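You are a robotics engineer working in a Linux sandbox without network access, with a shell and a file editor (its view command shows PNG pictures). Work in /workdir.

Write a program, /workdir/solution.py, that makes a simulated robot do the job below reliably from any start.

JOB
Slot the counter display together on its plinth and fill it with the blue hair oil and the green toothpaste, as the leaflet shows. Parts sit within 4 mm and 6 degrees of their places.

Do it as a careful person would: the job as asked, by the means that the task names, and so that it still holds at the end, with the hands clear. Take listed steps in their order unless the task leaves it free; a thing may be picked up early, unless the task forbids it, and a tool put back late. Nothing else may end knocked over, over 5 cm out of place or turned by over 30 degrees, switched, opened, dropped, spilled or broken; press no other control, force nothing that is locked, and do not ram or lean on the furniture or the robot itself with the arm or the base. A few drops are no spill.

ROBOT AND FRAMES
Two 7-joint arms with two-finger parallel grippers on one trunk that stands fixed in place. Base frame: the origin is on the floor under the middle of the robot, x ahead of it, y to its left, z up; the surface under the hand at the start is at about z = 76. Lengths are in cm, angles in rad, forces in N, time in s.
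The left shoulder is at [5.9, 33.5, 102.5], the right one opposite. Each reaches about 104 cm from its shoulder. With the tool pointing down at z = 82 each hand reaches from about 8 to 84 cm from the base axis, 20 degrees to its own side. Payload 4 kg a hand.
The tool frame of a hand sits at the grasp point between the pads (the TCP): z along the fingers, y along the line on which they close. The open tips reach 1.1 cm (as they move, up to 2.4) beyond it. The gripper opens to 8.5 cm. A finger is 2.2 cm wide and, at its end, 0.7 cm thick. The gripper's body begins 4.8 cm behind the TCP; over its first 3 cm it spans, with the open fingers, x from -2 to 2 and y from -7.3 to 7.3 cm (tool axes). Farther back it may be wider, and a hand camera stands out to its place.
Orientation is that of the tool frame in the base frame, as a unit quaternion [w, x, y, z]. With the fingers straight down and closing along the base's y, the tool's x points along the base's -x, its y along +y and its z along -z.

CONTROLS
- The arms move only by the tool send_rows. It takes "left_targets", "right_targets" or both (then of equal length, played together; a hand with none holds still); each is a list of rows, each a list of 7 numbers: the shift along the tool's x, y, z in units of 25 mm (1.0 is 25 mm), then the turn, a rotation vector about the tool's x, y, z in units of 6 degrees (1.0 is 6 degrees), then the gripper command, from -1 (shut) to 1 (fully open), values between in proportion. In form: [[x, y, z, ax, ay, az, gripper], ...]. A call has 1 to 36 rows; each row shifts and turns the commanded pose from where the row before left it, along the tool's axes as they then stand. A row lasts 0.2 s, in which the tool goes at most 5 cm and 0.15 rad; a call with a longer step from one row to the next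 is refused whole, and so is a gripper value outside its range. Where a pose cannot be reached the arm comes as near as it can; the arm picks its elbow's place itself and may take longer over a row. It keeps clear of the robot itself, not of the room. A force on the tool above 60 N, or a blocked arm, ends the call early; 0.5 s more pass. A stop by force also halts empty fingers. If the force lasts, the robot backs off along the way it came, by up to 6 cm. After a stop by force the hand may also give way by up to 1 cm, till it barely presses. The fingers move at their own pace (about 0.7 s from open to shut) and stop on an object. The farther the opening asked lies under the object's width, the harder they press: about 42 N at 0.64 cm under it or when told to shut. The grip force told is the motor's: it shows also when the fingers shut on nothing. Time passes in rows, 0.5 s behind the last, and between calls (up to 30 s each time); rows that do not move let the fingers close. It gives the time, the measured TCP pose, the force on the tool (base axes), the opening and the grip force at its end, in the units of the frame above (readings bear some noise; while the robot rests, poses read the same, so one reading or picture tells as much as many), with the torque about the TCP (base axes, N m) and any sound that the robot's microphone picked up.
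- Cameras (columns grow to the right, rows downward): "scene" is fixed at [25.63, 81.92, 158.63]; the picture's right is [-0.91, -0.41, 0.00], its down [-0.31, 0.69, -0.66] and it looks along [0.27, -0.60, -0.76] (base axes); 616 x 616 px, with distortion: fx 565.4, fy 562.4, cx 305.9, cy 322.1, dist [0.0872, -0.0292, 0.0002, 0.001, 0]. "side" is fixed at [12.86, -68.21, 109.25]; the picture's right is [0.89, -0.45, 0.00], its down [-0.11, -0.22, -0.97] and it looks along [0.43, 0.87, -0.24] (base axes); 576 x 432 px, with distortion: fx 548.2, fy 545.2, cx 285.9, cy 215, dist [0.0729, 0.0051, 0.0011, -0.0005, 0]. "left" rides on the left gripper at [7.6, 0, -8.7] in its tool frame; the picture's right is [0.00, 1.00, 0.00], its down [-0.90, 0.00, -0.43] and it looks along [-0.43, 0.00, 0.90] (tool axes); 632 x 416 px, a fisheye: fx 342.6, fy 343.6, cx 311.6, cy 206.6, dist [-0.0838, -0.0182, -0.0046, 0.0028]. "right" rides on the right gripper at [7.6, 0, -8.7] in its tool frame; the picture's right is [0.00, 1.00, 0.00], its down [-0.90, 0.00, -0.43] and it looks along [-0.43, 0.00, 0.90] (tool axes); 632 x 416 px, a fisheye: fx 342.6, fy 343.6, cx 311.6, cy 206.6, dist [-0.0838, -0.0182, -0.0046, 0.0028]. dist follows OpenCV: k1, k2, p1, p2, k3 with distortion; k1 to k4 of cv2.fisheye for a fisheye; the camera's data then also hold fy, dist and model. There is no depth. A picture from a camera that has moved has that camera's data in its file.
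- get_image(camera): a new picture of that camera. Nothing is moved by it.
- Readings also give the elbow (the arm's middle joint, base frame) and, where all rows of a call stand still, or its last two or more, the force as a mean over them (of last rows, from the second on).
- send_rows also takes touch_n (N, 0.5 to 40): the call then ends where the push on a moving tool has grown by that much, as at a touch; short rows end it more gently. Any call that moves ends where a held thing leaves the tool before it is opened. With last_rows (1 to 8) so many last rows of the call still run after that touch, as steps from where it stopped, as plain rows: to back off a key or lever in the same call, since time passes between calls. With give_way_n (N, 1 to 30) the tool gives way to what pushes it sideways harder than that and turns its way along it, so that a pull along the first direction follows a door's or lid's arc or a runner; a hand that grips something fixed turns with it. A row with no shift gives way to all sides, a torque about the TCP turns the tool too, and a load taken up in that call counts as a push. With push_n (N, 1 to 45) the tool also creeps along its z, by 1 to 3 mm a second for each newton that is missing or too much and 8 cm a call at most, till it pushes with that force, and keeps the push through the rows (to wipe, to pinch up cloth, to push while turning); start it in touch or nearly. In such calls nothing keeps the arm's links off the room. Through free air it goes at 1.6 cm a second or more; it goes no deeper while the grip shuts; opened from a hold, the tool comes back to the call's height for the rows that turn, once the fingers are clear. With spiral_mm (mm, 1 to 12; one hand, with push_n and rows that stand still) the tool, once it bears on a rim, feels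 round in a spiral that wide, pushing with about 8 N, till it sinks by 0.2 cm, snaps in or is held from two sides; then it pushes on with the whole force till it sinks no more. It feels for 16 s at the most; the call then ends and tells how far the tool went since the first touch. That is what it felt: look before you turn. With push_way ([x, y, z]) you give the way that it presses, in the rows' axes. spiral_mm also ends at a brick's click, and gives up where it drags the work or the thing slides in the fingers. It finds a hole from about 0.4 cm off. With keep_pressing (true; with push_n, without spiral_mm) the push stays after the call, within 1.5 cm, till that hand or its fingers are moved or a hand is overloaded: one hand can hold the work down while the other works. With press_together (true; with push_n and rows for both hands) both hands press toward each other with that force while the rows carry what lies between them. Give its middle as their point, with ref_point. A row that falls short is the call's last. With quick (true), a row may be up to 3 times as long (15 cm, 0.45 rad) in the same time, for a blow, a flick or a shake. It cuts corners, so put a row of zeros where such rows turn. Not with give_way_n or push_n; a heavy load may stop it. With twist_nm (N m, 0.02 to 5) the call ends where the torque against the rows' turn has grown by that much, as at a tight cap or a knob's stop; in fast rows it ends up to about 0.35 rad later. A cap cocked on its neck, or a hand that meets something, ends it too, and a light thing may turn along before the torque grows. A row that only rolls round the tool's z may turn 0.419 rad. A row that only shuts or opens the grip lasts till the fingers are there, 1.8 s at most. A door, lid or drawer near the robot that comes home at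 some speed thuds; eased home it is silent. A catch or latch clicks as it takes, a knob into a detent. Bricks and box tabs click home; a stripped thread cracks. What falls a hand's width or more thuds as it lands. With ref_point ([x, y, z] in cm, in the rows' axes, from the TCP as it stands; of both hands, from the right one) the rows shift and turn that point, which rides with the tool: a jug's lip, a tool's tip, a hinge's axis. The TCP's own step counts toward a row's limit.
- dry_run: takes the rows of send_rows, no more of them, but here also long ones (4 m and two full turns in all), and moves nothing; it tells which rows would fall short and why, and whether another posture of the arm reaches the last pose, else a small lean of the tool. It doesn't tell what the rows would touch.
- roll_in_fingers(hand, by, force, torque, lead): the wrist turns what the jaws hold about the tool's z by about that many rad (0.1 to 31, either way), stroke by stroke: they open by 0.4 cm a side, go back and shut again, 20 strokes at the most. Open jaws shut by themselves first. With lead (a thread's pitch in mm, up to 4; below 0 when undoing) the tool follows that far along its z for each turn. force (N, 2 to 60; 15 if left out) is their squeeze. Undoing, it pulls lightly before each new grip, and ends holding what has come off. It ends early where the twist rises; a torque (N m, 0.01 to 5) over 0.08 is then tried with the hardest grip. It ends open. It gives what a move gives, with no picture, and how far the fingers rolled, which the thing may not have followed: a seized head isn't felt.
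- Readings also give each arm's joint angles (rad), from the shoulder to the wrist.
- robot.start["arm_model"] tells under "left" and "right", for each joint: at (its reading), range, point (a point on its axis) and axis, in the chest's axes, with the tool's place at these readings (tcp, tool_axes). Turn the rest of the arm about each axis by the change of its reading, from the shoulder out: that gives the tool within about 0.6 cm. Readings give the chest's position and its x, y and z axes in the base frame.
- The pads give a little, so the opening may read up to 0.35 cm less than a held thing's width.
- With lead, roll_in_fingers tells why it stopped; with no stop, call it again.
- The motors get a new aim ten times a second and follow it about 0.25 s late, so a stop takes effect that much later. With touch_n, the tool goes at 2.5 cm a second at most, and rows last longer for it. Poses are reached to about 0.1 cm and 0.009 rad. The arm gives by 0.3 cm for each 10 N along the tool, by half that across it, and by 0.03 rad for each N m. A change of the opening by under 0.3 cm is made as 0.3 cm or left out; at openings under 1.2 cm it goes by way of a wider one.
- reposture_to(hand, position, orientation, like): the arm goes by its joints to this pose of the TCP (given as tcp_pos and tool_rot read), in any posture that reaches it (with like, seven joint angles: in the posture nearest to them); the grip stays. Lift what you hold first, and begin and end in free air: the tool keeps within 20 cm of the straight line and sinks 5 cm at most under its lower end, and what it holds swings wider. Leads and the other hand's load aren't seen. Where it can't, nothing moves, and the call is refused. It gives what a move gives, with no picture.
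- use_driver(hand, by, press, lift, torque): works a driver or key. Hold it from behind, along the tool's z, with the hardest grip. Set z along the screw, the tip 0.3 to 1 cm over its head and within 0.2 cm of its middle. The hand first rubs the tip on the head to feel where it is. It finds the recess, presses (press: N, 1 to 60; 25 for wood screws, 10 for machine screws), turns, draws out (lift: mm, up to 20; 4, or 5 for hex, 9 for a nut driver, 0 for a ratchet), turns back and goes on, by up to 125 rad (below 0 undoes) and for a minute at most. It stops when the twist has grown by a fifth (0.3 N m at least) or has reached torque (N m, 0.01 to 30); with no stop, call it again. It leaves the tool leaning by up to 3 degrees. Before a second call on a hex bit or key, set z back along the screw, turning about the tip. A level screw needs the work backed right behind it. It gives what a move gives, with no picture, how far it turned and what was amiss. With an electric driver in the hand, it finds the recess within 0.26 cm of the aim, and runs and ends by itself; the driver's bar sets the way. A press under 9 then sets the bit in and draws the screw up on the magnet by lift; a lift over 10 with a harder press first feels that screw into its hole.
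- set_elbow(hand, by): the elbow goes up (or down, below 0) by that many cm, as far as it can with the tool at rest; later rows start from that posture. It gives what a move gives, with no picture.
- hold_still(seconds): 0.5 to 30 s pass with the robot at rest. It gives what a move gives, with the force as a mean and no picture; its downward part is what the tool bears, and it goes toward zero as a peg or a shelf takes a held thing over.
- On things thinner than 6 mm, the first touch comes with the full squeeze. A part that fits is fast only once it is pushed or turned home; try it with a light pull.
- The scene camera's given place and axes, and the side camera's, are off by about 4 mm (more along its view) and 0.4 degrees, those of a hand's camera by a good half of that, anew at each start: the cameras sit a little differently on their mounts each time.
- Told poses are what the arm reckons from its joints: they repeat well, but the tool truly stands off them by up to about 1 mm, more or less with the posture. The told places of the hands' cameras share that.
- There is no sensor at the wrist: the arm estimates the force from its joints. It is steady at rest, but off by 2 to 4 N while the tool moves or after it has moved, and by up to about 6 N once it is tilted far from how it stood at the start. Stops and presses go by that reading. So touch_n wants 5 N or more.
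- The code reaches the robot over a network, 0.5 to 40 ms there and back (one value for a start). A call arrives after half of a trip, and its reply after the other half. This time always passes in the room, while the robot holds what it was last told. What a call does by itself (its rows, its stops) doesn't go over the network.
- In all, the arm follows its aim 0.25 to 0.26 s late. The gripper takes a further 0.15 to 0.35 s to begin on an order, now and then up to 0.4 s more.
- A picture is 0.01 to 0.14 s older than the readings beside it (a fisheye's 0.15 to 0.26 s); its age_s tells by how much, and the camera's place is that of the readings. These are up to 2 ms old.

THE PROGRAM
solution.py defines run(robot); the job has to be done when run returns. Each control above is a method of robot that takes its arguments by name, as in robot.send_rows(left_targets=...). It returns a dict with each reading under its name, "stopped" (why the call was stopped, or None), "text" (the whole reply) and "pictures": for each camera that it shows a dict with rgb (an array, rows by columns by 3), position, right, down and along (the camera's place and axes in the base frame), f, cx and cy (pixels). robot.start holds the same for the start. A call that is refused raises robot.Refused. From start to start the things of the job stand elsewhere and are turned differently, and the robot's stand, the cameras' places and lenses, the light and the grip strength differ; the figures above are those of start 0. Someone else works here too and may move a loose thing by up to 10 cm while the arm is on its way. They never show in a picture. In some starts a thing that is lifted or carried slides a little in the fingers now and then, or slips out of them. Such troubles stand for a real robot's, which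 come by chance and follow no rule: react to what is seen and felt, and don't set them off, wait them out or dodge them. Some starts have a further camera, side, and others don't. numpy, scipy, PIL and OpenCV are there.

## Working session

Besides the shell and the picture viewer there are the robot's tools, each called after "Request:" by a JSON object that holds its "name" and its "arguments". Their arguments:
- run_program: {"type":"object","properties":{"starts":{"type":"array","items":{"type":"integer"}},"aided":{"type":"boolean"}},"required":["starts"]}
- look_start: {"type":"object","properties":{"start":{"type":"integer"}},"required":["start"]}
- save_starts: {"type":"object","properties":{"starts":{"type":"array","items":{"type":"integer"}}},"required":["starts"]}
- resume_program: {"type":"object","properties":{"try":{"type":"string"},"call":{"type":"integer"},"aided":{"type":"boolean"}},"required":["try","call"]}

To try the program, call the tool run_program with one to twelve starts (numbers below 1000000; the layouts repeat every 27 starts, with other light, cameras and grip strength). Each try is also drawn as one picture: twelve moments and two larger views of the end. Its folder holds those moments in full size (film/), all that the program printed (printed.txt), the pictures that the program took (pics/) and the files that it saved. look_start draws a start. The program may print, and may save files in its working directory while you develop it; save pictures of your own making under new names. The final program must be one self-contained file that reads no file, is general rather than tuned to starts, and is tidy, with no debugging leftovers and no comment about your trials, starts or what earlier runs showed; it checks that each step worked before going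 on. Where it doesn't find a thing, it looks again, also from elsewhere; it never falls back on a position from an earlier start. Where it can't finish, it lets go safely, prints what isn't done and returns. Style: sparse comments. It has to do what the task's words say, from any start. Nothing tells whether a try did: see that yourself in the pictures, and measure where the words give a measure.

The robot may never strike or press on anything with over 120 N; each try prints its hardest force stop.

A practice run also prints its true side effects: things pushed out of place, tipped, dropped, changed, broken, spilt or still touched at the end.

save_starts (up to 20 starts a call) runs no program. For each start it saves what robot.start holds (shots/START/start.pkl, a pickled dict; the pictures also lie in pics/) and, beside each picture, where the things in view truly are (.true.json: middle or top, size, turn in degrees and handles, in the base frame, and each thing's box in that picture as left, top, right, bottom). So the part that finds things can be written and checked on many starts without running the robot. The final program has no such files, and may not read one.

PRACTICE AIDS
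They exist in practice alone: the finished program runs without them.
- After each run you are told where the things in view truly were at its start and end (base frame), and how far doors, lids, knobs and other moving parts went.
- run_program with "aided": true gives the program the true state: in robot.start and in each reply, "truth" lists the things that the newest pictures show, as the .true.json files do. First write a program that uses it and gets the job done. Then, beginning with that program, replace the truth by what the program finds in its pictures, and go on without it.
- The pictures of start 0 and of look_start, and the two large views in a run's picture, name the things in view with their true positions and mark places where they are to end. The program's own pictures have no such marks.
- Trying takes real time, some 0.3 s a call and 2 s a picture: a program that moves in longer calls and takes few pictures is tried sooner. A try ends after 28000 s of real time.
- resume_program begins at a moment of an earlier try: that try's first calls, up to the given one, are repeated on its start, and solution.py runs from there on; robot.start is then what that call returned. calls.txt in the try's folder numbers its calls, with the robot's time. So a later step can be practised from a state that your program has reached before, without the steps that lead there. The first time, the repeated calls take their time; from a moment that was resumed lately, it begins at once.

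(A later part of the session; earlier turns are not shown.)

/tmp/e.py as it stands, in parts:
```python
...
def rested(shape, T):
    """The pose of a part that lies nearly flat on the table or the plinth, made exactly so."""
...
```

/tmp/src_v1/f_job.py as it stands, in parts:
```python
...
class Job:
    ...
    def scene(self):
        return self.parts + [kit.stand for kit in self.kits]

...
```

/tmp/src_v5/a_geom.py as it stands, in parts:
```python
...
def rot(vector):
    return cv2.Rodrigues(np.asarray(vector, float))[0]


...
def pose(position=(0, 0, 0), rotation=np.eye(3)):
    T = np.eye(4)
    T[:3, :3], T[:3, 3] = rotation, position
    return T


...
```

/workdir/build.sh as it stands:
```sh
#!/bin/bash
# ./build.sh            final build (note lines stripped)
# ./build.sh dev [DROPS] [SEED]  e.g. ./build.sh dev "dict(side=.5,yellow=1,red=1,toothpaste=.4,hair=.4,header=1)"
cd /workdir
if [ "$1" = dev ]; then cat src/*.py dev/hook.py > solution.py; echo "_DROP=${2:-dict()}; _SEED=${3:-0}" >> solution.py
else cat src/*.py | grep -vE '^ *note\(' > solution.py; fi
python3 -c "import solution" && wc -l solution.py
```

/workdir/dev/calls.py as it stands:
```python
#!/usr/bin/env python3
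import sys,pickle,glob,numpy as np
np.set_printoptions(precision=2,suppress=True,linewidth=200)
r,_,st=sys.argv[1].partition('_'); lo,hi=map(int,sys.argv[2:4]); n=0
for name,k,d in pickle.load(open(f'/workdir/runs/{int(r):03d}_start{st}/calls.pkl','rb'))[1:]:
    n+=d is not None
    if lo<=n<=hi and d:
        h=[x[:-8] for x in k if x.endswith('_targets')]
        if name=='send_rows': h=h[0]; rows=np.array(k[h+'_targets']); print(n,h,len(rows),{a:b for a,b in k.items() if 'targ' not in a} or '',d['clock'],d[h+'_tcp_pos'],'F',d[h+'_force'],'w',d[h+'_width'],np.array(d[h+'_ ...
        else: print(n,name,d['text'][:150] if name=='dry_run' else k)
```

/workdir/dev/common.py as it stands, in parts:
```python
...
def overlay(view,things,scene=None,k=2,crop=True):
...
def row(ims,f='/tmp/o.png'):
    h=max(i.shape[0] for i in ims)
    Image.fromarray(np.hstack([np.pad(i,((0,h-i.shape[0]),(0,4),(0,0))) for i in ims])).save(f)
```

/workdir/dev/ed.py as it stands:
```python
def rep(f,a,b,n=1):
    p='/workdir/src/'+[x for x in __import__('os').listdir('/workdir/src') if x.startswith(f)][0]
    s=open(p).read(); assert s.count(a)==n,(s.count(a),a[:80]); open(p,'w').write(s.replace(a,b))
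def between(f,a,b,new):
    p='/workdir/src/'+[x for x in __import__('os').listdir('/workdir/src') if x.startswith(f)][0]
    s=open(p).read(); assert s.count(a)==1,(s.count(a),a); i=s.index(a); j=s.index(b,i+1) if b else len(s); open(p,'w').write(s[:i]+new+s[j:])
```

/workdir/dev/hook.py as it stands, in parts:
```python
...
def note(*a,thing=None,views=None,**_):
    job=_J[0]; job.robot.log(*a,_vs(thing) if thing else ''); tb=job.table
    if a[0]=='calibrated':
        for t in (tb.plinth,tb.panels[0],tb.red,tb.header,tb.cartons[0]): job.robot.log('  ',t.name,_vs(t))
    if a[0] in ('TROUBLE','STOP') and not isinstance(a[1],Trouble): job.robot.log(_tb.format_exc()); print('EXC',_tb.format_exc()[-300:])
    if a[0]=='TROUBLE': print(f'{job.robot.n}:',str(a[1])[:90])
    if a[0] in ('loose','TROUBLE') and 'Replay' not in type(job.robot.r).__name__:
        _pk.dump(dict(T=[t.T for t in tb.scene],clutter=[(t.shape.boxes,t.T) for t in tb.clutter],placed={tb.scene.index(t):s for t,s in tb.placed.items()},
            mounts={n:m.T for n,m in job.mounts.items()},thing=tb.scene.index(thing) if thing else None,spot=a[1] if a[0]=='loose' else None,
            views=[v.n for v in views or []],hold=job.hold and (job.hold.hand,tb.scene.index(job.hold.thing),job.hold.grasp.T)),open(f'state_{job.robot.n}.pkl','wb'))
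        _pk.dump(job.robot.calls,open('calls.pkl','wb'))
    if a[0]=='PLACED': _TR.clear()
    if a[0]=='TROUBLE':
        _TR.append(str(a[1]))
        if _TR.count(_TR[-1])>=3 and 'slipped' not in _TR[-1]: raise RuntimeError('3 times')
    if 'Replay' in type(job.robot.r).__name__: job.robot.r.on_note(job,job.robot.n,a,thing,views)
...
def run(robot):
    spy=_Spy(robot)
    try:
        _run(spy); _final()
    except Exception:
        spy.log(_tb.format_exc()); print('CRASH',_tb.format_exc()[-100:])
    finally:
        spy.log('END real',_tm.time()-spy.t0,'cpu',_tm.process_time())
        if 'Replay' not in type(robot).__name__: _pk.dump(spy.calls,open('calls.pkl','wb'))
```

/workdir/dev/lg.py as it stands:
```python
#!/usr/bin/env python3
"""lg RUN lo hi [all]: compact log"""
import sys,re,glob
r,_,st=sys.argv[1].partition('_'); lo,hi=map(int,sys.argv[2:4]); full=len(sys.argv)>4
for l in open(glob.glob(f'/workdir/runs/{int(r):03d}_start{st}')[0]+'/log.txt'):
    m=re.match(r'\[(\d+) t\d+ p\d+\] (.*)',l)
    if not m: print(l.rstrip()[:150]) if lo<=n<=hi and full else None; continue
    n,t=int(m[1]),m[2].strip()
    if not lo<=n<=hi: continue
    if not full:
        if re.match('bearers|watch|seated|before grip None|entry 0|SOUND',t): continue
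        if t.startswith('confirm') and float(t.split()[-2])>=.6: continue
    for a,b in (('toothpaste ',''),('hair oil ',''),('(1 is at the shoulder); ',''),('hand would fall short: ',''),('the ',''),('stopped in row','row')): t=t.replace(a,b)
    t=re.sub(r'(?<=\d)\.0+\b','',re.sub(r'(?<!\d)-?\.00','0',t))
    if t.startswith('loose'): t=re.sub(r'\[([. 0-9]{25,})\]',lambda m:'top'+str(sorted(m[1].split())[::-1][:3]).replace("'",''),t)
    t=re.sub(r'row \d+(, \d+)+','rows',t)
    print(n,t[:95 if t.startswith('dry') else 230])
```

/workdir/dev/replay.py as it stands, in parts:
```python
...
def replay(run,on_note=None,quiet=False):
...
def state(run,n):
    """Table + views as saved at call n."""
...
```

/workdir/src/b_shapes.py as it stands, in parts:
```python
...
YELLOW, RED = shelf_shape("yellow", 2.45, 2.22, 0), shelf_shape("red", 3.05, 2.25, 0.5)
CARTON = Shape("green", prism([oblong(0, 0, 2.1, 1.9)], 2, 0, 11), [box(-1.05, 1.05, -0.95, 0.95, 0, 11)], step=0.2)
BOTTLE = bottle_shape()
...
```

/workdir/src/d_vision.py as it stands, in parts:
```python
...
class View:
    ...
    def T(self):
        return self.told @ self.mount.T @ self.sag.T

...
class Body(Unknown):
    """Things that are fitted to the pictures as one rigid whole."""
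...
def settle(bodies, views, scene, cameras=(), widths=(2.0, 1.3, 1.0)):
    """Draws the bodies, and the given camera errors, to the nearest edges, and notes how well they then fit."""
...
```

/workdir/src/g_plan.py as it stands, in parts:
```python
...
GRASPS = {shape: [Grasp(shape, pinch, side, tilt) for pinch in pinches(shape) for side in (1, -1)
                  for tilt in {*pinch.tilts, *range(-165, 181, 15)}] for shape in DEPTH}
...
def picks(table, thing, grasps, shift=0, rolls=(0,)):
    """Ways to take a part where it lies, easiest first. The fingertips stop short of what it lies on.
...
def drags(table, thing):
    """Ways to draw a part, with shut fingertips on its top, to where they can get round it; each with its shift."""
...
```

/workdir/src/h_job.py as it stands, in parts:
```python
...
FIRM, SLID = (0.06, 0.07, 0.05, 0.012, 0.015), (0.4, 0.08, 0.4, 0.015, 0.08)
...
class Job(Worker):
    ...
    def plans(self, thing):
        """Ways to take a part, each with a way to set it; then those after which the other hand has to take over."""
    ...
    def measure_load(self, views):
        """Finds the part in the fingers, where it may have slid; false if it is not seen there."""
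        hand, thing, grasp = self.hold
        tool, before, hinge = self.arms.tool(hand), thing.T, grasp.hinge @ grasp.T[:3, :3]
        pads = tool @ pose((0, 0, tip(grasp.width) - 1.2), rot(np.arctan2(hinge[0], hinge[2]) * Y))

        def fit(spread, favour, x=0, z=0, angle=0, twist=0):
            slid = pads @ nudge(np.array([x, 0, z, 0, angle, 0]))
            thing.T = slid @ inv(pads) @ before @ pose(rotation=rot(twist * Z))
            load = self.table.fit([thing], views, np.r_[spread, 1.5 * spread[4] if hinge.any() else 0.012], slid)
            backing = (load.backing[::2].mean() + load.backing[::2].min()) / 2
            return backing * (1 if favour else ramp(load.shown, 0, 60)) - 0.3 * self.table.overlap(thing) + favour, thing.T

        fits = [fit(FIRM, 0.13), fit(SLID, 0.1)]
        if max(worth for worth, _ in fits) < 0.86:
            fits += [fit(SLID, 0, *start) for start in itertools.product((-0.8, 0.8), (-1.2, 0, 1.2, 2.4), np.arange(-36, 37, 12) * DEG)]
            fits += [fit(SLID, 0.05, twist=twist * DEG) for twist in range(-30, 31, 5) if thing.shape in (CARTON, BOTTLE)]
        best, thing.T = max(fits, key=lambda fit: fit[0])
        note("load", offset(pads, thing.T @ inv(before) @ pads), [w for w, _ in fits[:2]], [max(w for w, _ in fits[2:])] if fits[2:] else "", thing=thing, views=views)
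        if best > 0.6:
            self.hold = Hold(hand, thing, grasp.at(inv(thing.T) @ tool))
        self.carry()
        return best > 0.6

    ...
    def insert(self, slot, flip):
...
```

```bash
cd /workdir && cat > /tmp/e1.py <<'EOF'
exec(open('/workdir/dev/ed.py').read())
rep('h_', "def fit(spread, favour, x=0, z=0, angle=0, twist=0):", "def fit(spread, favour, x=0, z=0, angle=0, twist=0, along=0):")
rep('h_', "before @ pose(rotation=rot(twist * Z))", "before @ pose(along * X, rot(twist * Z))")
rep('h_', '''if thing.shape in (CARTON, BOTTLE)]
        best''', '''if thing.shape in (CARTON, BOTTLE)]
            fits += [fit(SLID, 0, along=along) for along in range(-8, 9) if thing.shape in (YELLOW, RED)]
        best''')
s=open('/workdir/dev/hook.py').read()
s=s.replace("if _TR.count(_TR[-1])>=3 and","if _TR.count(_TR[-1])>=3+3*('no arm' in _TR[-1]) and").replace("'cpu',_tm.process_time())","'cpu',_tm.process_time(),'rss',__import__('resource').getrusage(0).ru_maxrss//1024)")
open('/workdir/dev/hook.py','w').write(s)
EOF
python3 /tmp/e1.py
python3 dev/lg.py 25_13 0 2000 | grep -v " dry " | tail -22; python3 dev/lg.py 25_4 0 2000 | grep -v " dry " | tail -22; python3 dev/lg.py 25_12 0 2000 | grep -v " dry " | tail -8
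```

```text
689 PLACED bottle -2 | T 41.8 23.3 83.4 y-11 t0 d[-.16 .02 0] -0.4
692 plan header card left 0 .20 [0 0 5.80] [0 0 -1] 250.90 True
702 gripped .39 29 [1.40 -.50 -.10] | T 43.5 56.4 80.3 y-77 t1 d[-.05 .33 .03] -0.4
709 FORCED DROP header card 6 27
709 travel left [50.66 30.18 102.49] dropped
710 TROUBLE header card slipped out of fingers
723 spot [39 48 76]
727 spot [39 48 76]
727 loose [39 48 76] [.86 .70 .66] [.80 .80 .80] | T 35.9 56 76.2 y-78 t90 d[-.08 .05 -.22] -0.1 myt92
735 TROUBLE no arm can bring header card to its place
748 spot [35 65.50 76]
752 spot [39 48 76]
752 loose [39 48 76] [.91 .78 .71] [.80 .80 .68] | T 35.9 56 76.2 y-78 t90 d[.02 -.01 -.15] -0 myt93
764 TROUBLE no arm can bring header card to its place
777 spot [35 65.50 76]
781 spot [39 48 76]
781 loose [39 48 76] [.90 .80 .70] [.79 .79 .79] | T 35.9 56 76.2 y-78 t90 d[.02 -.01 -.14] -0.1 myt94
793 TROUBLE no arm can bring header card to its place
793 STOP 3 times
793 Traceback (most recent call last):
795 FINAL [[.08 0] [.08 0] [.10 0] [.08 0] [.02 0] [.07 0] [.07 1] [.09 0] [.04 0] [.10 0] [.08 1] [.08 1] [.06 0] [.12 0]]
795 END real 1390.37 cpu 302.35
895 FORCED DROP header card 17 23
895 travel left [47.01 32.31 102.56] dropped
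896 TROUBLE header card slipped out of fingers
909 spot [50.50 37.50 78.50]
913 spot [50.50 37.50 78.50]
913 loose [50.50 37.50 78.50] [.63 .60 .60] [.89 .89 .89] | T 46.4 35.9 80.9 y-160 t13 d[-.04 .06 .01] 0.3 myt12
919 dragged left [-.36 1.97 0] [1.70 -.60 2.30] None
920 TROUBLE no arm can bring header card to its place
933 spot [49 37 76]
937 spot [48 37 76]
937 loose [48 37 76] [.83 .74 .74] [.81 .81 .81] | T 45.9 35.7 78.8 y-169 t44 d[-.02 .02 -.06] -0.2 myt42
942 dragged left [-11.67 1.93 0] [2.20 1.50 3] None
943 TROUBLE no arm can bring header card to its place
957 spot [32.50 38 76]
961 spot [39.50 39 76]
961 loose [39.50 39 76] [.65 .62 .61] [.92 .92 .92] | T 41.7 37.5 76.2 y-169 t90 d[-.03 -.10 .08] -0.2 myt90
967 dragged left [2.53 3.10 0] [-.70 1.60 8.20] None
968 TROUBLE no arm can bring header card to its place
968 STOP 3 times
968 Traceback (most recent call last):
970 FINAL [[.06 0] [.08 0] [.09 0] [.10 0] [.14 1] [.11 0] [.04 1] [.07 0] [.08 1] [.10 0] [.16 0] [.08 0] [.08 0] [.12 0]]
970 END real 1694.76 cpu 426.41
208 PLACED side panel -1 | T 54.2 34.7 84.8 y-86 t0 d[-.14 .04 .06] -0.3
212 plan yellow shelf left 0 .83 [0 0 .25] [0 0 -1] 133.66 True
222 gripped 4.35 23.10 [0 -.60 2.80] | T 48.6 -6.7 77.8 y-90 t0 d[-.09 .08 .11] 0.3
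229 FORCED DROP yellow shelf 3 22
229 travel left [54.78 23.79 88.72] dropped
230 TROUBLE yellow shelf slipped out of fingers
243 spot [49 -17 78]
247 spot [49 -17 78]
```

```bash
cd /workdir && timeout 550 python3 dev/loose.py 25_13 25_4 24_9:813 2>&1 | tail -30; cat > /tmp/t4.py <<'EOF'
import sys,time; sys.path.insert(0,'/workdir/dev')
exec(open('/workdir/dev/replay.py').read())
def note(*a,**k): pass
for run,n in (('25_13',727),('25_4',961),('25_4',913),('25_4',937)):
    s=state(run,n); tb,th=s['tb'],s['thing']; th.T=rested(th.shape,th.T); print(run,n,th.middle,th.T[2,:3].round(2))
    j=Job.__new__(Job); j.table=tb; t=time.time()
    print([len(p) for p in j.plans(th)],len(picks(tb,th,GRASPS[th.shape])),time.time()-t)
    print([(m.hand,sh.round(1)) for m,sh in itertools.islice(drags(tb,th),3)],time.time()-t)
EOF
python3 /tmp/t4.py
```

```text
25_13 172 yellow 5 [48.9, 9.8, 78.4] 1 sup 0.83 err 0.16 1 wrong 0.70 8s
25_13 248 red 5 [45.0, 6.0, 77.3] 20 sup 0.91 err 0.16 2 wrong 0.70 5s
25_13 727 header 5 [35.9, 56.0, 76.2] 90 sup 0.83 err 0.10 0 wrong 0.61 9s
25_13 752 header 5 [35.9, 56.0, 76.2] 90 sup 0.80 err 0.04 0 wrong 0.58 31s
25_4 87 panel 5 [44.2, 40.3, 78.5] 89 sup 0.94 err 0.07 0 wrong 0.40 8s
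25_4 188 panel 5 [52.4, 49.4, 78.3] 90 sup 0.92 err 0.07 1 wrong 0.58 8s
25_4 318 yellow 5 [47.8, 0.6, 77.8] 0 sup 0.88 err 0.04 0 wrong 0.69 8s
25_4 442 red 5 [40.4, 3.4, 76.7] 3 sup 0.90 err 0.08 0 wrong 0.68 7s
25_4 913 header 5 [46.4, 35.9, 80.9] 13 sup 0.90 err 0.07 1 wrong 0.72 9s
25_4 937 header 5 [45.9, 35.7, 78.8] 44 sup 0.85 err 0.14 1 wrong 0.68 10s
25_4 961 header 5 [41.7, 37.5, 76.2] 90 sup 0.94 err 0.13 0 wrong 0.71 9s
24_9 813 bottle 5 [71.5, -25.8, 78.8] 113 sup 0.91 err 0.06 1 wrong 0.73 25s
25_13 727 [35.818 56.052 76.2  ] [-0.  1. -0.]
[0, 6, 0] 6 4.986515522003174
[('left', array([-0.3, -3.5,  0. ])), ('left', array([-0.3, -3.5,  0. ])), ('left', array([-0.3, -5.3,  0. ]))] 6.180884599685669
25_4 961 [41.672 37.396 76.2  ] [-0. -1.  0.]
[0, 0, 0] 0 0.3782494068145752
[('left', array([2.5, 3.1, 0. ])), ('left', array([2.5, 3.1, 0. ])), ('left', array([-2.6,  3. ,  0. ]))] 2.119135618209839
25_4 913 [46.359 35.957 80.912] [-0.1   0.19  0.98]
[0, 0, 0] 0 4.573818206787109
[('left', array([-0.4,  2. ,  0. ])), ('left', array([-0.4,  2. ,  0. ])), ('left', array([3. , 2.6, 0. ]))] 37.90174603462219
25_4 937 [45.883 35.721 78.989] [ 0.01 -0.67  0.74]
[0, 0, 0] 0 4.608359098434448
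[('left', array([-11.6,   1.9,   0. ])), ('left', array([-11.6,   1.9,   0. ])), ('left', array([-11.6,  -2.2,   0. ]))] 65.16763114929199
```

```bash
cd /workdir && tail -1 solution.py && D=$(tail -1 solution.py | sed 's/_DROP=//; s/; _SEED.*//') && S=$(tail -1 solution.py | sed 's/.*_SEED=//') && ./build.sh dev "$D" $S
```

```text
_DROP=dict(side=.5,yellow=1,red=1,header=1); _SEED=0
2079 solution.py
```

Request:
{"name": "run_program", "arguments": {"starts": [4,10,12,13], "aided": true}}

```text
start 4: the program ran to its end; ended at 390 s after 217 calls; force stops 0; side effects: cd side0 is still touched; picture: runs/026_start4/film.png
truly, at the start (base frame, cm): display plinth middle [47.9, 27.2, 77.1], turned -169.0 degrees; blue side panel middle [52.9, 59.8, 84.8], turned -81.0 degrees; blue side panel middle [54.2, 51.9, 84.8], turned -81.0 degrees; red shelf middle [40.3, 0.1, 77.8], turned -85.0 degrees; yellow shelf middle [47.9, 0.7, 77.8], turned -85.0 degrees; header card middle [40.5, 55.8, 80.2], turned -87.0 degrees; blue hair oil bottle middle [57.5, 9.2, 81.8], turned -79.0 degrees; green toothpaste carton middle [63.4, 10.4, 82.1], turned -79.0 degrees; blue hair oil bottle middle [58.5, 4.5, 81.8], turned -79.0 degrees; green toothpaste carton middle [64.4, 5.7, 82.1], turned -79.0 degrees; blue hair oil bottle middle [59.4, -0.2, 81.8], turned -79.0 degrees; green toothpaste carton middle [65.3, 1.0, 82.1], turned -79.0 degrees; blue hair oil bottle middle [60.4, -4.9, 81.8], turned -79.0 degrees; green toothpaste carton middle [66.3, -3.7, 82.1], turned -79.0 degrees; blue hair oil bottle middle [61.3, -9.6, 81.8], turned -79.0 degrees; green toothpaste carton middle [67.2, -8.4, 82.1], turned -79.0 degrees
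truly, at the end (base frame, cm): display plinth middle [46.2, 25.3, 77.1], turned -172.0 degrees; blue side panel middle [40.8, 52.0, 107.7], turned -35.0 degrees; blue side panel middle [35.6, 23.7, 84.8], turned 8.0 degrees; red shelf middle [40.3, 0.1, 77.8], turned -85.0 degrees; yellow shelf middle [47.9, 0.7, 77.8], turned -85.0 degrees; header card middle [32.1, 52.3, 80.2], turned -69.0 degrees; blue hair oil bottle middle [57.5, 9.2, 81.8], turned -79.0 degrees; green toothpaste carton middle [63.4, 10.4, 82.1], turned -79.0 degrees; blue hair oil bottle middle [58.5, 4.5, 81.8], turned -79.0 degrees; green toothpaste carton middle [64.4, 5.7, 82.1], turned -79.0 degrees; blue hair oil bottle middle [59.4, -0.2, 81.8], turned -79.0 degrees; green toothpaste carton middle [65.3, 1.0, 82.1], turned -79.0 degrees; blue hair oil bottle middle [60.4, -4.9, 81.8], turned -79.0 degrees; green toothpaste carton middle [66.3, -3.7, 82.1], turned -79.0 degrees; blue hair oil bottle middle [61.3, -9.6, 81.8], turned -79.0 degrees; green toothpaste carton middle [67.2, -8.4, 82.1], turned -79.0 degrees
73: the side panel slipped out of the fingers
182: lost sight of the side panel in the fingers
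193: something is in the way of the left hand
200: something is in the way of the left hand
207: something is in the way of the left hand
EXC ^^^^^^^^^^
  File "solution.py", line 2022, in note
    if _TR.count(_TR[-1])>=3+3*('no arm' in _TR[-1]) and 'slipped' not in _TR[-1]: raise RuntimeError('3 times')
                                                                                   ^^^^^^^^^^^^^^^^^^^^^^^^^^^^^
RuntimeError: 3 times

Stopped: 3 times. Not in place: side panel, yellow shelf, red shelf, toothpaste carton, toothpaste carton, toothpaste carton, toothpaste carton, toothpaste carton, hair oil bottle, hair oil bottle, hair oil bottle, hair oil bottle, hair oil bottle, header card.
something is in the way of the left hand
placed 1 worst [.14 .00]

start 10: the program ran to its end; ended at 1371 s after 894 calls; force stops 0; side effects: none; picture: runs/026_start10/film.png
truly, at the start (base frame, cm): display plinth middle [59.1, 14.3, 77.1], turned -70.0 degrees; blue side panel middle [60.6, 50.5, 84.8], turned -58.0 degrees; blue side panel middle [64.8, 43.7, 84.8], turned -58.0 degrees; red shelf middle [50.6, -19.1, 77.8], turned -88.0 degrees; yellow shelf middle [58.1, -18.8, 77.8], turned -88.0 degrees; header card middle [45.9, 47.1, 80.2], turned -85.0 degrees; blue hair oil bottle middle [66.7, -6.4, 81.8], turned -90.0 degrees; green toothpaste carton middle [72.7, -6.5, 82.1], turned -90.0 degrees; blue hair oil bottle middle [66.7, -11.2, 81.8], turned -90.0 degrees; green toothpaste carton middle [72.7, -11.3, 82.1], turned -90.0 degrees; blue hair oil bottle middle [66.7, -16.0, 81.8], turned -90.0 degrees; green toothpaste carton middle [72.7, -16.1, 82.1], turned -90.0 degrees; blue hair oil bottle middle [66.6, -20.8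, 81.8], turned -90.0 degrees; green toothpaste carton middle [72.6, -20.9, 82.1], turned -90.0 degrees; blue hair oil bottle middle [66.6, -25.6, 81.8], turned -90.0 degrees; green toothpaste carton middle [72.6, -25.7, 82.1], turned -90.0 degrees
truly, at the end (base frame, cm): display plinth middle [59.1, 14.3, 77.1], turned -70.0 degrees; blue side panel middle [55.5, 24.5, 84.8], turned -70.0 degrees; blue side panel middle [62.8, 4.1, 84.8], turned -70.0 degrees; red shelf middle [56.0, 13.1, 81.4], turned -70.0 degrees; yellow shelf middle [60.7, 14.8, 83.4], turned -70.0 degrees; header card middle [63.9, 16.1, 92.8], turned -70.0 degrees; blue hair oil bottle middle [53.4, 20.2, 83.4], turned -71.0 degrees; green toothpaste carton middle [58.1, 22.0, 83.7], turned -70.0 degrees; blue hair oil bottle middle [54.7, 16.7, 83.4], turned -71.0 degrees; green toothpaste carton middle [59.3, 18.4, 83.7], turned -70.0 degrees; blue hair oil bottle middle [56.0, 13.1, 83.4], turned -70.0 degrees; green toothpaste carton middle [60.6, 14.9, 83.7], turned -70.0 degrees; blue hair oil bottle middle [57.2, 9.6, 83.4], turned -71.0 degrees; green toothpaste carton middle [61.9, 11.3, 83.7], turned -70.0 degrees; blue hair oil bottle middle [58.5, 6.0, 83.4], turned -70.0 degrees; green toothpaste carton middle [63.2, 7.8, 83.7], turned -70.0 degrees
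155: the yellow shelf slipped out of the fingers
292: the red shelf slipped out of the fingers
807: the header card slipped out of the fingers
placed 15 worst [.13 1.00]

start 12: the program ran to its end; ended at 1927 s after 1163 calls; force stops 0; side effects: none; picture: runs/026_start12/film.png
truly, at the start (base frame, cm): display plinth middle [54.9, 23.9, 77.1], turned -86.0 degrees; blue side panel middle [52.9, 50.7, 84.8], turned -87.0 degrees; blue side panel middle [53.3, 42.7, 84.8], turned -87.0 degrees; red shelf middle [41.0, -6.7, 77.8], turned -90.0 degrees; yellow shelf middle [48.6, -6.6, 77.8], turned -90.0 degrees; header card middle [36.7, 54.4, 80.2], turned -87.0 degrees; blue hair oil bottle middle [56.8, 2.5, 81.8], turned -92.0 degrees; green toothpaste carton middle [62.8, 2.4, 82.1], turned -92.0 degrees; blue hair oil bottle middle [56.7, -2.3, 81.8], turned -92.0 degrees; green toothpaste carton middle [62.7, -2.4, 82.1], turned -92.0 degrees; blue hair oil bottle middle [56.6, -7.1, 81.8], turned -92.0 degrees; green toothpaste carton middle [62.6, -7.2, 82.1], turned -92.0 degrees; blue hair oil bottle middle [56.5, -11.9, 81.8], turned -92.0 degrees; green toothpaste carton middle [62.5, -12.0, 82.1], turned -92.0 degrees; blue hair oil bottle middle [56.3, -16.7, 81.8], turned -92.0 degrees; green toothpaste carton middle [62.3, -16.8, 82.1], turned -92.0 degrees
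truly, at the end (base frame, cm): display plinth middle [54.9, 23.9, 77.1], turned -86.0 degrees; blue side panel middle [54.2, 34.5, 84.9], turned -86.0 degrees; blue side panel middle [55.7, 12.9, 84.9], turned -86.0 degrees; red shelf middle [51.6, 23.5, 81.5], turned -86.0 degrees; yellow shelf middle [56.6, 23.8, 83.5], turned -86.0 degrees; header card middle [58.9, 24.0, 85.5], turned -86.0 degrees; blue hair oil bottle middle [51.1, 31.1, 83.4], turned -86.0 degrees; green toothpaste carton middle [56.1, 31.4, 83.7], turned -86.0 degrees; blue hair oil bottle middle [51.4, 27.3, 83.4], turned -86.0 degrees; green toothpaste carton middle [56.4, 27.7, 83.7], turned -86.0 degrees; blue hair oil bottle middle [51.6, 23.5, 83.4], turned -86.0 degrees; green toothpaste carton middle [56.6, 23.9, 83.7], turned -86.0 degrees; blue hair oil bottle middle [51.9, 19.7, 83.4], turned -86.0 degrees; green toothpaste carton middle [56.9, 20.1, 83.7], turned -86.0 degrees; blue hair oil bottle middle [52.1, 15.9, 83.4], turned -86.0 degrees; green toothpaste carton middle [57.1, 16.3, 83.7], turned -86.0 degrees
128: the side panel slipped out of the fingers
255: the yellow shelf slipped out of the fingers
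349: the red shelf slipped out of the fingers
686: the toothpaste carton does not go in
1018: the header card slipped out of the fingers
1042: no arm can bring the header card to its place
1066: no arm can bring the header card to its place
1090: no arm can bring the header card to its place
1114: no arm can bring the header card to its place
1137: no arm can bring the header card to its place
1161: no arm can bring the header card to its place
EXC ^^^^^^^^^^
  File "solution.py", line 2022, in note
    if _TR.count(_TR[-1])>=3+3*('no arm' in _TR[-1]) and 'slipped' not in _TR[-1]: raise RuntimeError('3 times')
                                                                                   ^^^^^^^^^^^^^^^^^^^^^^^^^^^^^
RuntimeError: 3 times

Stopped: 3 times. Not in place: header card.
placed 14 worst [.24 2.00]

start 13: the program ran to its end; ended at 998 s after 569 calls; force stops 0; side effects: none; picture: runs/026_start13/film.png
truly, at the start (base frame, cm): display plinth middle [49.8, 25.2, 77.1], turned -11.0 degrees; blue side panel middle [57.6, 61.1, 84.8], turned -97.0 degrees; blue side panel middle [56.6, 53.2, 84.8], turned -97.0 degrees; red shelf middle [46.6, -0.1, 77.8], turned -91.0 degrees; yellow shelf middle [54.2, -0.3, 77.8], turned -91.0 degrees; header card middle [43.5, 56.4, 80.2], turned -77.0 degrees; blue hair oil bottle middle [61.6, 4.9, 81.8], turned -91.0 degrees; green toothpaste carton middle [67.6, 4.8, 82.1], turned -91.0 degrees; blue hair oil bottle middle [61.6, 0.1, 81.8], turned -91.0 degrees; green toothpaste carton middle [67.6, 0.0, 82.1], turned -91.0 degrees; blue hair oil bottle middle [61.5, -4.7, 81.8], turned -91.0 degrees; green toothpaste carton middle [67.5, -4.8, 82.1], turned -91.0 degrees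; blue hair oil bottle middle [61.5, -9.5, 81.8], turned -91.0 degrees; green toothpaste carton middle [67.5, -9.6, 82.1], turned -91.0 degrees; blue hair oil bottle middle [61.4, -14.3, 81.8], turned -91.0 degrees; green toothpaste carton middle [67.4, -14.4, 82.1], turned -91.0 degrees
truly, at the end (base frame, cm): display plinth middle [49.8, 25.2, 77.1], turned -11.0 degrees; blue side panel middle [60.4, 23.2, 84.8], turned -11.0 degrees; blue side panel middle [39.2, 27.2, 84.8], turned -11.0 degrees; red shelf middle [49.2, 21.9, 81.4], turned 169.0 degrees; yellow shelf middle [50.1, 26.8, 83.4], turned 169.0 degrees; header card middle [43.5, 56.4, 80.2], turned -77.0 degrees; blue hair oil bottle middle [61.6, 4.9, 81.8], turned -91.0 degrees; green toothpaste carton middle [72.9, 5.1, 79.2], turned -90.0 degrees; blue hair oil bottle middle [61.6, 0.1, 81.8], turned -91.0 degrees; green toothpaste carton middle [67.6, 0.0, 82.1], turned -91.0 degrees; blue hair oil bottle middle [61.5, -4.7, 81.8], turned -91.0 degrees; green toothpaste carton middle [67.5, -4.8, 82.1], turned -91.0 degrees; blue hair oil bottle middle [61.5, -9.5, 81.8], turned -91.0 degrees; green toothpaste carton middle [67.5, -9.6, 82.1], turned -91.0 degrees; blue hair oil bottle middle [61.4, -14.3, 81.8], turned -91.0 degrees; green toothpaste carton middle [67.4, -14.4, 82.1], turned -91.0 degrees
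165: the yellow shelf slipped out of the fingers
252: the red shelf slipped out of the fingers
348: lost sight of the toothpaste carton in the fingers
429: lost sight of the toothpaste carton in the fingers
488: the fingers did not get hold of the toothpaste carton
522: the fingers did not get hold of the toothpaste carton
567: the fingers did not get hold of the toothpaste carton
EXC ^^^^^^^^^^
  File "solution.py", line 2022, in note
    if _TR.count(_TR[-1])>=3+3*('no arm' in _TR[-1]) and 'slipped' not in _TR[-1]: raise RuntimeError('3 times')
                                                                                   ^^^^^^^^^^^^^^^^^^^^^^^^^^^^^
RuntimeError: 3 times

Stopped: 3 times. Not in place: toothpaste carton, toothpaste carton, toothpaste carton, toothpaste carton, toothpaste carton, hair oil bottle, hair oil bottle, hair oil bottle, hair oil bottle, hair oil bottle, header card.
placed 4 worst [.09 .00]
```

```bash
cd /workdir; python3 dev/lg.py 26_4 55 220 | grep -v " dry " | cut -c1-200; echo; python3 dev/lg.py 26_13 325 570 | grep -v " dry "| cut -c1-200
```

```text
61 gripped .61 37.20 [-.40 .70 0] | T 54.2 52 84.9 y-81 t0 d[-.10 -.01 .02] 0.1
66 load <-.10 .05 .09|0 0.2 -0.1> [.95 .92]  | T 54.2 52 91.2 y-81 t0 d[-.03 .09 .08] 0.1
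66 lifted True
72 FORCED DROP side panel 9 43
72 travel left [37.21 25.69 87.13] dropped
73 TROUBLE side panel slipped out of fingers
87 spot [43.50 48 76]
91 spot [44 47 76]
91 loose [44 47 76] [.51 .41 .40] [.93 .93 .93] | T 43.3 40.7 78.4 y-139 t89 d[0 -.01 .08] 5.1 myt89
92 plan side panel left None .47 [0 -.70 3.30] [1 0 0] 116.78 True
97 way out [0 0 0] 0
102 gripped 6.59 38 [1.80 3.80 5.10] | T 43.4 40.8 78.4 y-126 t89 d[-.14 -.15 .07] -43.8 myt89
107 load <.01 .04 .02|-0.4 0.3 -1.4> [1.02 .99]  | T 43.2 40.6 84.7 y-132 t88 d[-.02 -.01 .10] -14.1 myt88
107 lifted True
107 meet right [0 5.10 13.50] [0 .28 -.96] True [43.58 5.37 92.80] [-.41 -.59 -.70] [.19 .69 -.70]
116 load <-.02 .03 -.02|-0.4 0.1 -1> [1 .97]  | T 43.9 0.6 94.7 y-124 t50 d[.01 -.03 .09] -0.4 myt50
122 gripped .61 37.50 [.40 -.70 1] | T 43.9 0.6 94.8 y-124 t50 d[.02 -.07 -.04] 0.1 myt50
135 load <.02 -.03 .06|-0.2 -3.3 -0> [.89 .86]  | T 37.3 25.5 89 y11 t4 d[-.02 -.12 .09] -0.4
136 entry None | T 37.3 25.1 87.1 y11 t1 d[.01 -.11 .08] -0.3
139 load <-.02 .03 .01|0 -0.2 -0> [.90 .87]  | T 37.3 25.1 87.1 y11 t1 d[-.01 -.05 .09] -0.3
142 down [0 0 0] .01 [-1.80 .10 .90] | T 37.3 25.1 84.9 y11 t0 d[-.03 -.04 .01] -0.3
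145 load <.01 .02 -.01|0.2 -0.1 0.1> [.87 .85]  | T 37.3 25 84.9 y11 t0 d[0 .02 .07] -0.4
150 PLACED side panel -1 | T 37.3 25.1 84.8 y11 t0 d[0 -.08 .08] -0.6
154 plan side panel left 1 2.48 [0 .80 5.30] [0 .41 -.91] 334.27 True
164 gripped .61 37.60 [0 .70 -1.40] | T 52.9 59.9 84.9 y-81 t0 d[-.10 .01 .03] 0
169 load <-.09 .05 .06|-0.1 -0.2 -0.1> [.95 .94]  | T 52.9 59.9 91.3 y-81 t0 d[-.06 .08 .01] 0.2
169 lifted True
175 FORCED DROP side panel 5 43
175 travel left [58.42 29.65 87.17] dropped
182 confirm plinth 2 <-.88 .24 .02|-0 -0 -0.4> .16 329.14
182 load <1.06 .04 3.11|-0.2 -22.9 -0.1> [.31 .31] [.33] | T 59.3 26 85.1 y11 t9 d[-.45 2.22 2.12] -0.2 myt23
182 TROUBLE lost sight of side panel in fingers
187 load <-.11 .01 .38|-0.3 -6.3 -0.2> [.31 .32] [.32] | T 59.3 26 85.1 y11 t9 d[-.64 3.01 5.61] -0.1 myt6
193 TROUBLE something is in way of left hand
197 load <-1.60 .05 2.24|0.5 -47.7 0.2> [.21 .22] [.25] | T 52.8 59.9 90.2 y-82 t30 d[1.51 .05 4.47] -0.3 myt50
200 TROUBLE something is in way of left hand
204 load <-.85 0 2.95|-0.1 -46.7 -0.2> [.23 .24] [.27] | T 52.5 60.1 90.8 y-80 t23 d[1.24 .21 2.44] -0.7 myt49
207 TROUBLE something is in way of left hand
207 STOP 3 times
207 Traceback (most recent call last):
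211 load <-.82 -.01 3.49|-0.3 -38.4 -0.2> [.21 .24] [.28] | T 51.8 59.8 90.7 y-80 t20 d[1.87 .39 2.35] -0.6 myt39
217 FINAL [[.14 0]]
217 END real 441.72 cpu 91.24 rss 719

327 load <-.05 .05 -.01|0.4 -0 -0.2> [1.07 1.03]  | T 67.7 4.8 88.6 y-91 t1 d[-.06 .10 .03] 0.4
327 lifted True
335 load <-.08 .01 -.04|0.5 -0.3 0> [.77 .76] [.71] | T 57.7 25.5 92.3 y-11 t1 d[-.07 .04 .12] 0.1
336 entry None | T 57.6 25.4 90 y-11 t0 d[-.09 .01 .10] 0.1
339 load <.03 .01 .01|-0.2 0.1 0.1> [.75 .75] [.70] | T 57.6 25.4 90 y-11 t0 d[-.11 -.03 .12] 0.1
345 down [0 0 0] -.08 [-.30 -1.20 -2.10] | T 57.6 25.3 83.7 y-11 t0 d[-.07 .01 .09] 0.1
348 load <-.41 .05 -.95|0.4 5.1 -0.2> [.58 .55] [.59] | T 57.6 25.3 83.7 y-11 t0 d[-.09 -.04 1.17] 0.2
348 TROUBLE lost sight of carton in fingers
355 load <-.02 -.01 -.01|-0.2 -0.2 0.2> [.64 .60] [.56] | T 57.6 25.3 83.7 y-11 t0 d[-.06 .05 .18] -0.1
377 spot [67.50 5 84.50]
381 spot [67.50 5 84]
381 loose [67.50 5 84] [.54 .53] [.85 .85 .84] | T 67.5 4.9 82.1 y-90 t0 d[0 .09 -.13] 0.7
393 plan carton left 2 1.01 [0 0 9.60] [0 .14 -.99] 27.29 True
403 gripped 2.08 5 [.60 -1.60 -.40] | T 67.5 5 82.1 y-90 t1 d[.08 -.01 -.14] 0.3
408 load <-.07 .08 -.10|0.5 0.8 0.1> [1.06 1.05]  | T 67.6 4.9 88.5 y-90 t0 d[.01 .10 -.03] 0.2
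408 lifted True
416 load <.04 .03 -.32|0.3 -0.1 -0> [.69 .74] [.70] | T 57.5 25.4 92.3 y-11 t0 d[-.04 -.02 .14] -0.1
417 entry None | T 57.5 25.4 89.8 y-11 t0 d[-.12 -.06 .11] -0.1
420 load <0 -.02 -.01|-0.3 -0 0> [.79 .78] [.76] | T 57.5 25.3 89.8 y-11 t0 d[-.10 .02 .15] -0.1
426 down [0 0 0] .03 [-.30 -.60 .20] | T 57.6 25.4 83.7 y-11 t0 d[-.07 -.07 .14] 0.3
429 load <-.36 -.02 -1.01|1.1 37.9 -0.5> [.56 .53] [.57] | T 57.6 25.4 83.7 y-11 t0 d[-.33 -2.02 1.97] 0.9
429 TROUBLE lost sight of carton in fingers
436 load <-.04 .04 -.01|-0 -0.3 0.3> [.62 .59] [.54] | T 57.6 25.4 83.7 y-11 t0 d[-.08 -.01 .13] -0
459 spot [74 5 78.50]
466 spot [73 5 79]
466 loose [73 5 79] [.75] [.89 .88 .88] | T 72.8 4.8 79.2 y-91 t115 d[-.11 .06 -.07] 0.3 myt65
466 print [.66 .50 .93 .51] | T 72.8 4.8 79.2 y-91 t115 d[-.11 .06 -.07] 0.3 myt115
466 print [.96 .51 .63 .50] | T 72.8 4.8 79.2 y-91 t115 d[-.11 .06 -.07] 0.3 myt115
475 plan carton left None 4.26 [0 0 1.40] [0 .87 .50] 25.74 True
481 way out [0 0 0] -20
486 gripped 2.55 19.80 [-.70 -.80 1.70] | T 72.8 4.9 79.2 y-91 t115 d[-.11 -.02 .02] 9.1 myt115
488 TROUBLE fingers did not get hold of carton
501 spot [74 5 78.50]
505 spot [75.50 5 78]
505 loose [75.50 5 78] [.77] [.90 .90 .90] | T 72.9 4.9 79.2 y-91 t115 d[-.08 .04 -.10] 0 myt65
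505 print [.96 .47 .69 .41] | T 72.9 4.9 79.2 y-91 t115 d[-.08 .04 -.10] 0 myt115
505 print [.96 .47 .69 .41] | T 72.9 4.9 79.2 y-91 t115 d[-.08 .04 -.10] 0 myt115
510 plan carton left None 4.25 [0 0 1.40] [0 .87 .50] 25.67 True
515 way out [0 0 0] -20
520 gripped 2.52 19.90 [.30 -.20 -.10] | T 72.9 5 79.2 y-90 t115 d[-.09 -.06 -.01] 7.7 myt115
522 TROUBLE fingers did not get hold of carton
535 spot [73 5 79]
542 spot [74 5 78.50]
542 loose [74 5 78.50] [.76] [.87 .87 .87] | T 72.9 5 79.2 y-91 t115 d[-.08 .01 -.09] 0.1 myt65
542 print [1.55 .83 1.15 .77] | T 72.9 5 79.2 y-91 t115 d[-.08 .01 -.09] 0.1 myt115
542 print [1.55 .83 1.15 .77] | T 72.9 5 79.2 y-91 t115 d[-.08 .01 -.09] 0.1 myt115
554 plan carton left None 4.21 [0 0 1.40] [0 .87 .50] 25.81 True
560 way out [0 0 0] -20
565 gripped 2.52 19 [.60 -2.30 .80] | T 72.9 5.1 79.2 y-89 t115 d[-.08 -.08 -.03] 6.9 myt115
567 TROUBLE fingers did not get hold of carton
567 STOP 3 times
567 Traceback (most recent call last):
569 FINAL [[.08 0] [.08 0] [.09 0] [.08 0]]
569 END real 971.80 cpu 214.02 rss 718
```

```bash
cd /workdir && cat dev/common.py | head -60; python3 dev/lg.py 26_13 328 365 all | grep -v " dry " | cut -c1-170;  python3 dev/calls.py 26_13 430 446 60
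```

```text
import sys,glob,json,pickle
sys.path.insert(0,'/workdir/dev')
import camlib
from camlib import load,montage,truth
from PIL import Image
for _f in sorted(glob.glob(__import__('os').environ.get('SRC','/workdir/src')+'/*.py')): exec(compile(open(_f).read(),_f,'exec'))
def note(*a,**k): pass
NAMES={'display plinth':PLINTH,'blue side panel':PANEL,'red shelf':RED,'yellow shelf':YELLOW,'header card':HEADER,'blue hair oil bottle':BOTTLE,'green toothpaste carton':CARTON}
SN={PLINTH:'plinth',PANEL:'panel',RED:'red',YELLOW:'yellow',HEADER:'header',BOTTLE:'bottle',CARTON:'carton'}
def tpose(t): return pose([*t['centre'][:2],t['foot_top_z'][0]],rot(Z*t['yaw']*DEG))
np.set_printoptions(precision=3,suppress=True,linewidth=170)
def overlay(view,things,scene=None,k=2,crop=True):
    im=cv2.resize(np.asarray(view.data['rgb']),None,fx=k,fy=k,interpolation=cv2.INTER_CUBIC); allp=[]
    for t in things:
        if t.T is None or t.shape.colour is None: continue
        l=Outline(view,t.shape,t.T,Boxes(b for o in (scene or things) if o is not t for b in o.boxes()),4)
        if l.count<8: continue
        l.match(1.0); allp.append(l.uv)
        for p,m,tr in zip(l.uv,l.miss,l.trust):
            cv2.circle(im,tuple(np.round(((p+.5)*k-.5)*16).astype(int)),12,(0,255,0) if abs(m)<1 and tr>.3 else (255,0,255),-1,cv2.LINE_AA,4)
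    if crop and allp:
        p=np.vstack(allp)*k; a=np.maximum(p.min(0)-30,0).astype(int); b=(p.max(0)+30).astype(int); im=im[a[1]:b[1],a[0]:b[0]]
    return im[::-1,::-1] if view.name in HANDS else im
def row(ims,f='/tmp/o.png'):
    h=max(i.shape[0] for i in ims)
    Image.fromarray(np.hstack([np.pad(i,((0,h-i.shape[0]),(0,4),(0,0))) for i in ims])).save(f)
332 watch .32
335 confirm plinth 5 <-.08 -.16 .02|-0.1 0 0.1> .82 1570.98
335 load <-.08 .01 -.04|0.5 -0.3 0> [.77 .76] [.71] | T 57.7 25.5 92.3 y-11 t1 d[-.07 .04 .12] 0.1
335 bearers [[<0 -.01 -.01|-0 0.1 -0.1> .78]]
336 entry None | T 57.6 25.4 90 y-11 t0 d[-.09 .01 .10] 0.1
339 confirm plinth 5 <0 -.02 0|-0 -0.1 0> .80 1559.02
339 load <.03 .01 .01|-0.2 0.1 0.1> [.75 .75] [.70] | T 57.6 25.4 90 y-11 t0 d[-.11 -.03 .12] 0.1
339 bearers [[<0 -.02 -.01|-0 0.1 -0> .76]]
345 down [0 0 0] -.08 [-.30 -1.20 -2.10] | T 57.6 25.3 83.7 y-11 t0 d[-.07 .01 .09] 0.1
348 confirm plinth 5 <-.03 .02 -.02|-0 0.1 -0> .84 1406.87
348 load <-.41 .05 -.95|0.4 5.1 -0.2> [.58 .55] [.59] | T 57.6 25.3 83.7 y-11 t0 d[-.09 -.04 1.17] 0.2
348 TROUBLE lost sight of carton in fingers
350 watch .22
355 load <-.02 -.01 -.01|-0.2 -0.2 0.2> [.64 .60] [.56] | T 57.6 25.3 83.7 y-11 t0 d[-.06 .05 .18] -0.1
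430 dry_run every row is in reach
431 right 6  713.5 [36.27, 12.99, 109.75] F [3.2, 1.3, 1.3] w 8.53 [ 0.62  0.32 -0.76  1.59  0.79  0.99  2.01] clock: 713.5
left_tcp_pos: [57.54, 25.23, 88.57]
left_tool_r
432 hold_still {'seconds': 0.6}
433 get_image {'camera': 'left'}
434 get_image {'camera': 'right'}
435 get_image {'camera': 'scene'}
436 get_image {'camera': 'side'}
437 dry_run every row is in reach
438 right 25  727.6 [44.93, -51.02, 110.93] F [2.1, -1.3, 0.1] w 8.53 [-0.44  0.28 -0.    1.33  0.    1.54  2.73] clock: 727.6
left_tcp_pos: [57.53, 25.25, 88.56]
left_tool_r
439 dry_run every row is in reach
440 left 19  732.0 [67.24, 4.81, 91.92] F [1.3, -1.3, -1.2] w 2.08 [ 0.17  1.04 -0.9   0.85  0.84  1.41  2.34] clock: 732.0
left_tcp_pos: [67.24, 4.81, 91.92]
left_tool_ro
441 left 24 {'touch_n': 6} 735.0 [67.35, 4.85, 89.68] F [1.1, -0.4, -2.0] w 2.08 [ 0.16  1.06 -0.89  0.88  0.84  1.36  2.33] clock: 735.0
left_tcp_pos: [67.35, 4.85, 89.68]
left_tool_ro
442 left 1  736.0 [67.24, 4.82, 89.68] F [0.8, -0.5, -1.9] w 2.76 [ 0.16  1.06 -0.89  0.89  0.84  1.36  2.32] clock: 736.0
left_tcp_pos: [67.24, 4.82, 89.68]
left_tool_ro
443 left 7  737.9 [67.25, 4.83, 95.22] F [-0.2, -1.5, -1.2] w 2.76 [ 0.19  1.01 -0.9   0.77  0.81  1.49  2.38] clock: 737.9
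left_tcp_pos: [67.25, 4.83, 95.22]
left_tool_ro
444 dry_run every row is in reach
445 left 23  743.1 [42.98, 55.09, 110.95] F [1.3, -1.7, -1.0] w 2.76 [-1.15  0.43 -0.98  1.3   0.35  1.59  2.41] clock: 743.1
left_tcp_pos: [42.98, 55.09, 110.95]
left_tool_
446 hold_still {'seconds': 0.6}
```

```bash
cd /workdir && cat > /tmp/t5.py <<'EOF'
exec(open('/workdir/dev/replay.py').read())
s=state('26_13',348); tb=s['tb']; th=tb.scene[s['hold'][1]]
ims=[]
for n in (347,348):
    v=s['view'](n); ims.append(overlay(v,[th],tb.scene,k=3)); 
    raw=np.asarray(v.data['rgb'])[::-1,::-1]; ims.append(raw) if n==348 else None
    b=Body([th],FIRM+(0.01,)); T=th.T.copy(); settle([b],[v],tb.scene); print(n,b.support,b.shown,b.backing); th.T=T
row(ims)
EOF
python3 /tmp/t5.py
```

```text
347 0.6032293135222452 38.17058580265073 [0.803 0.509 0.315 0.462 0.691 0.754]
348 0.6267064417447104 8.964526448015372 [0.636 0.635 0.    0.77  0.772 0.404]
```

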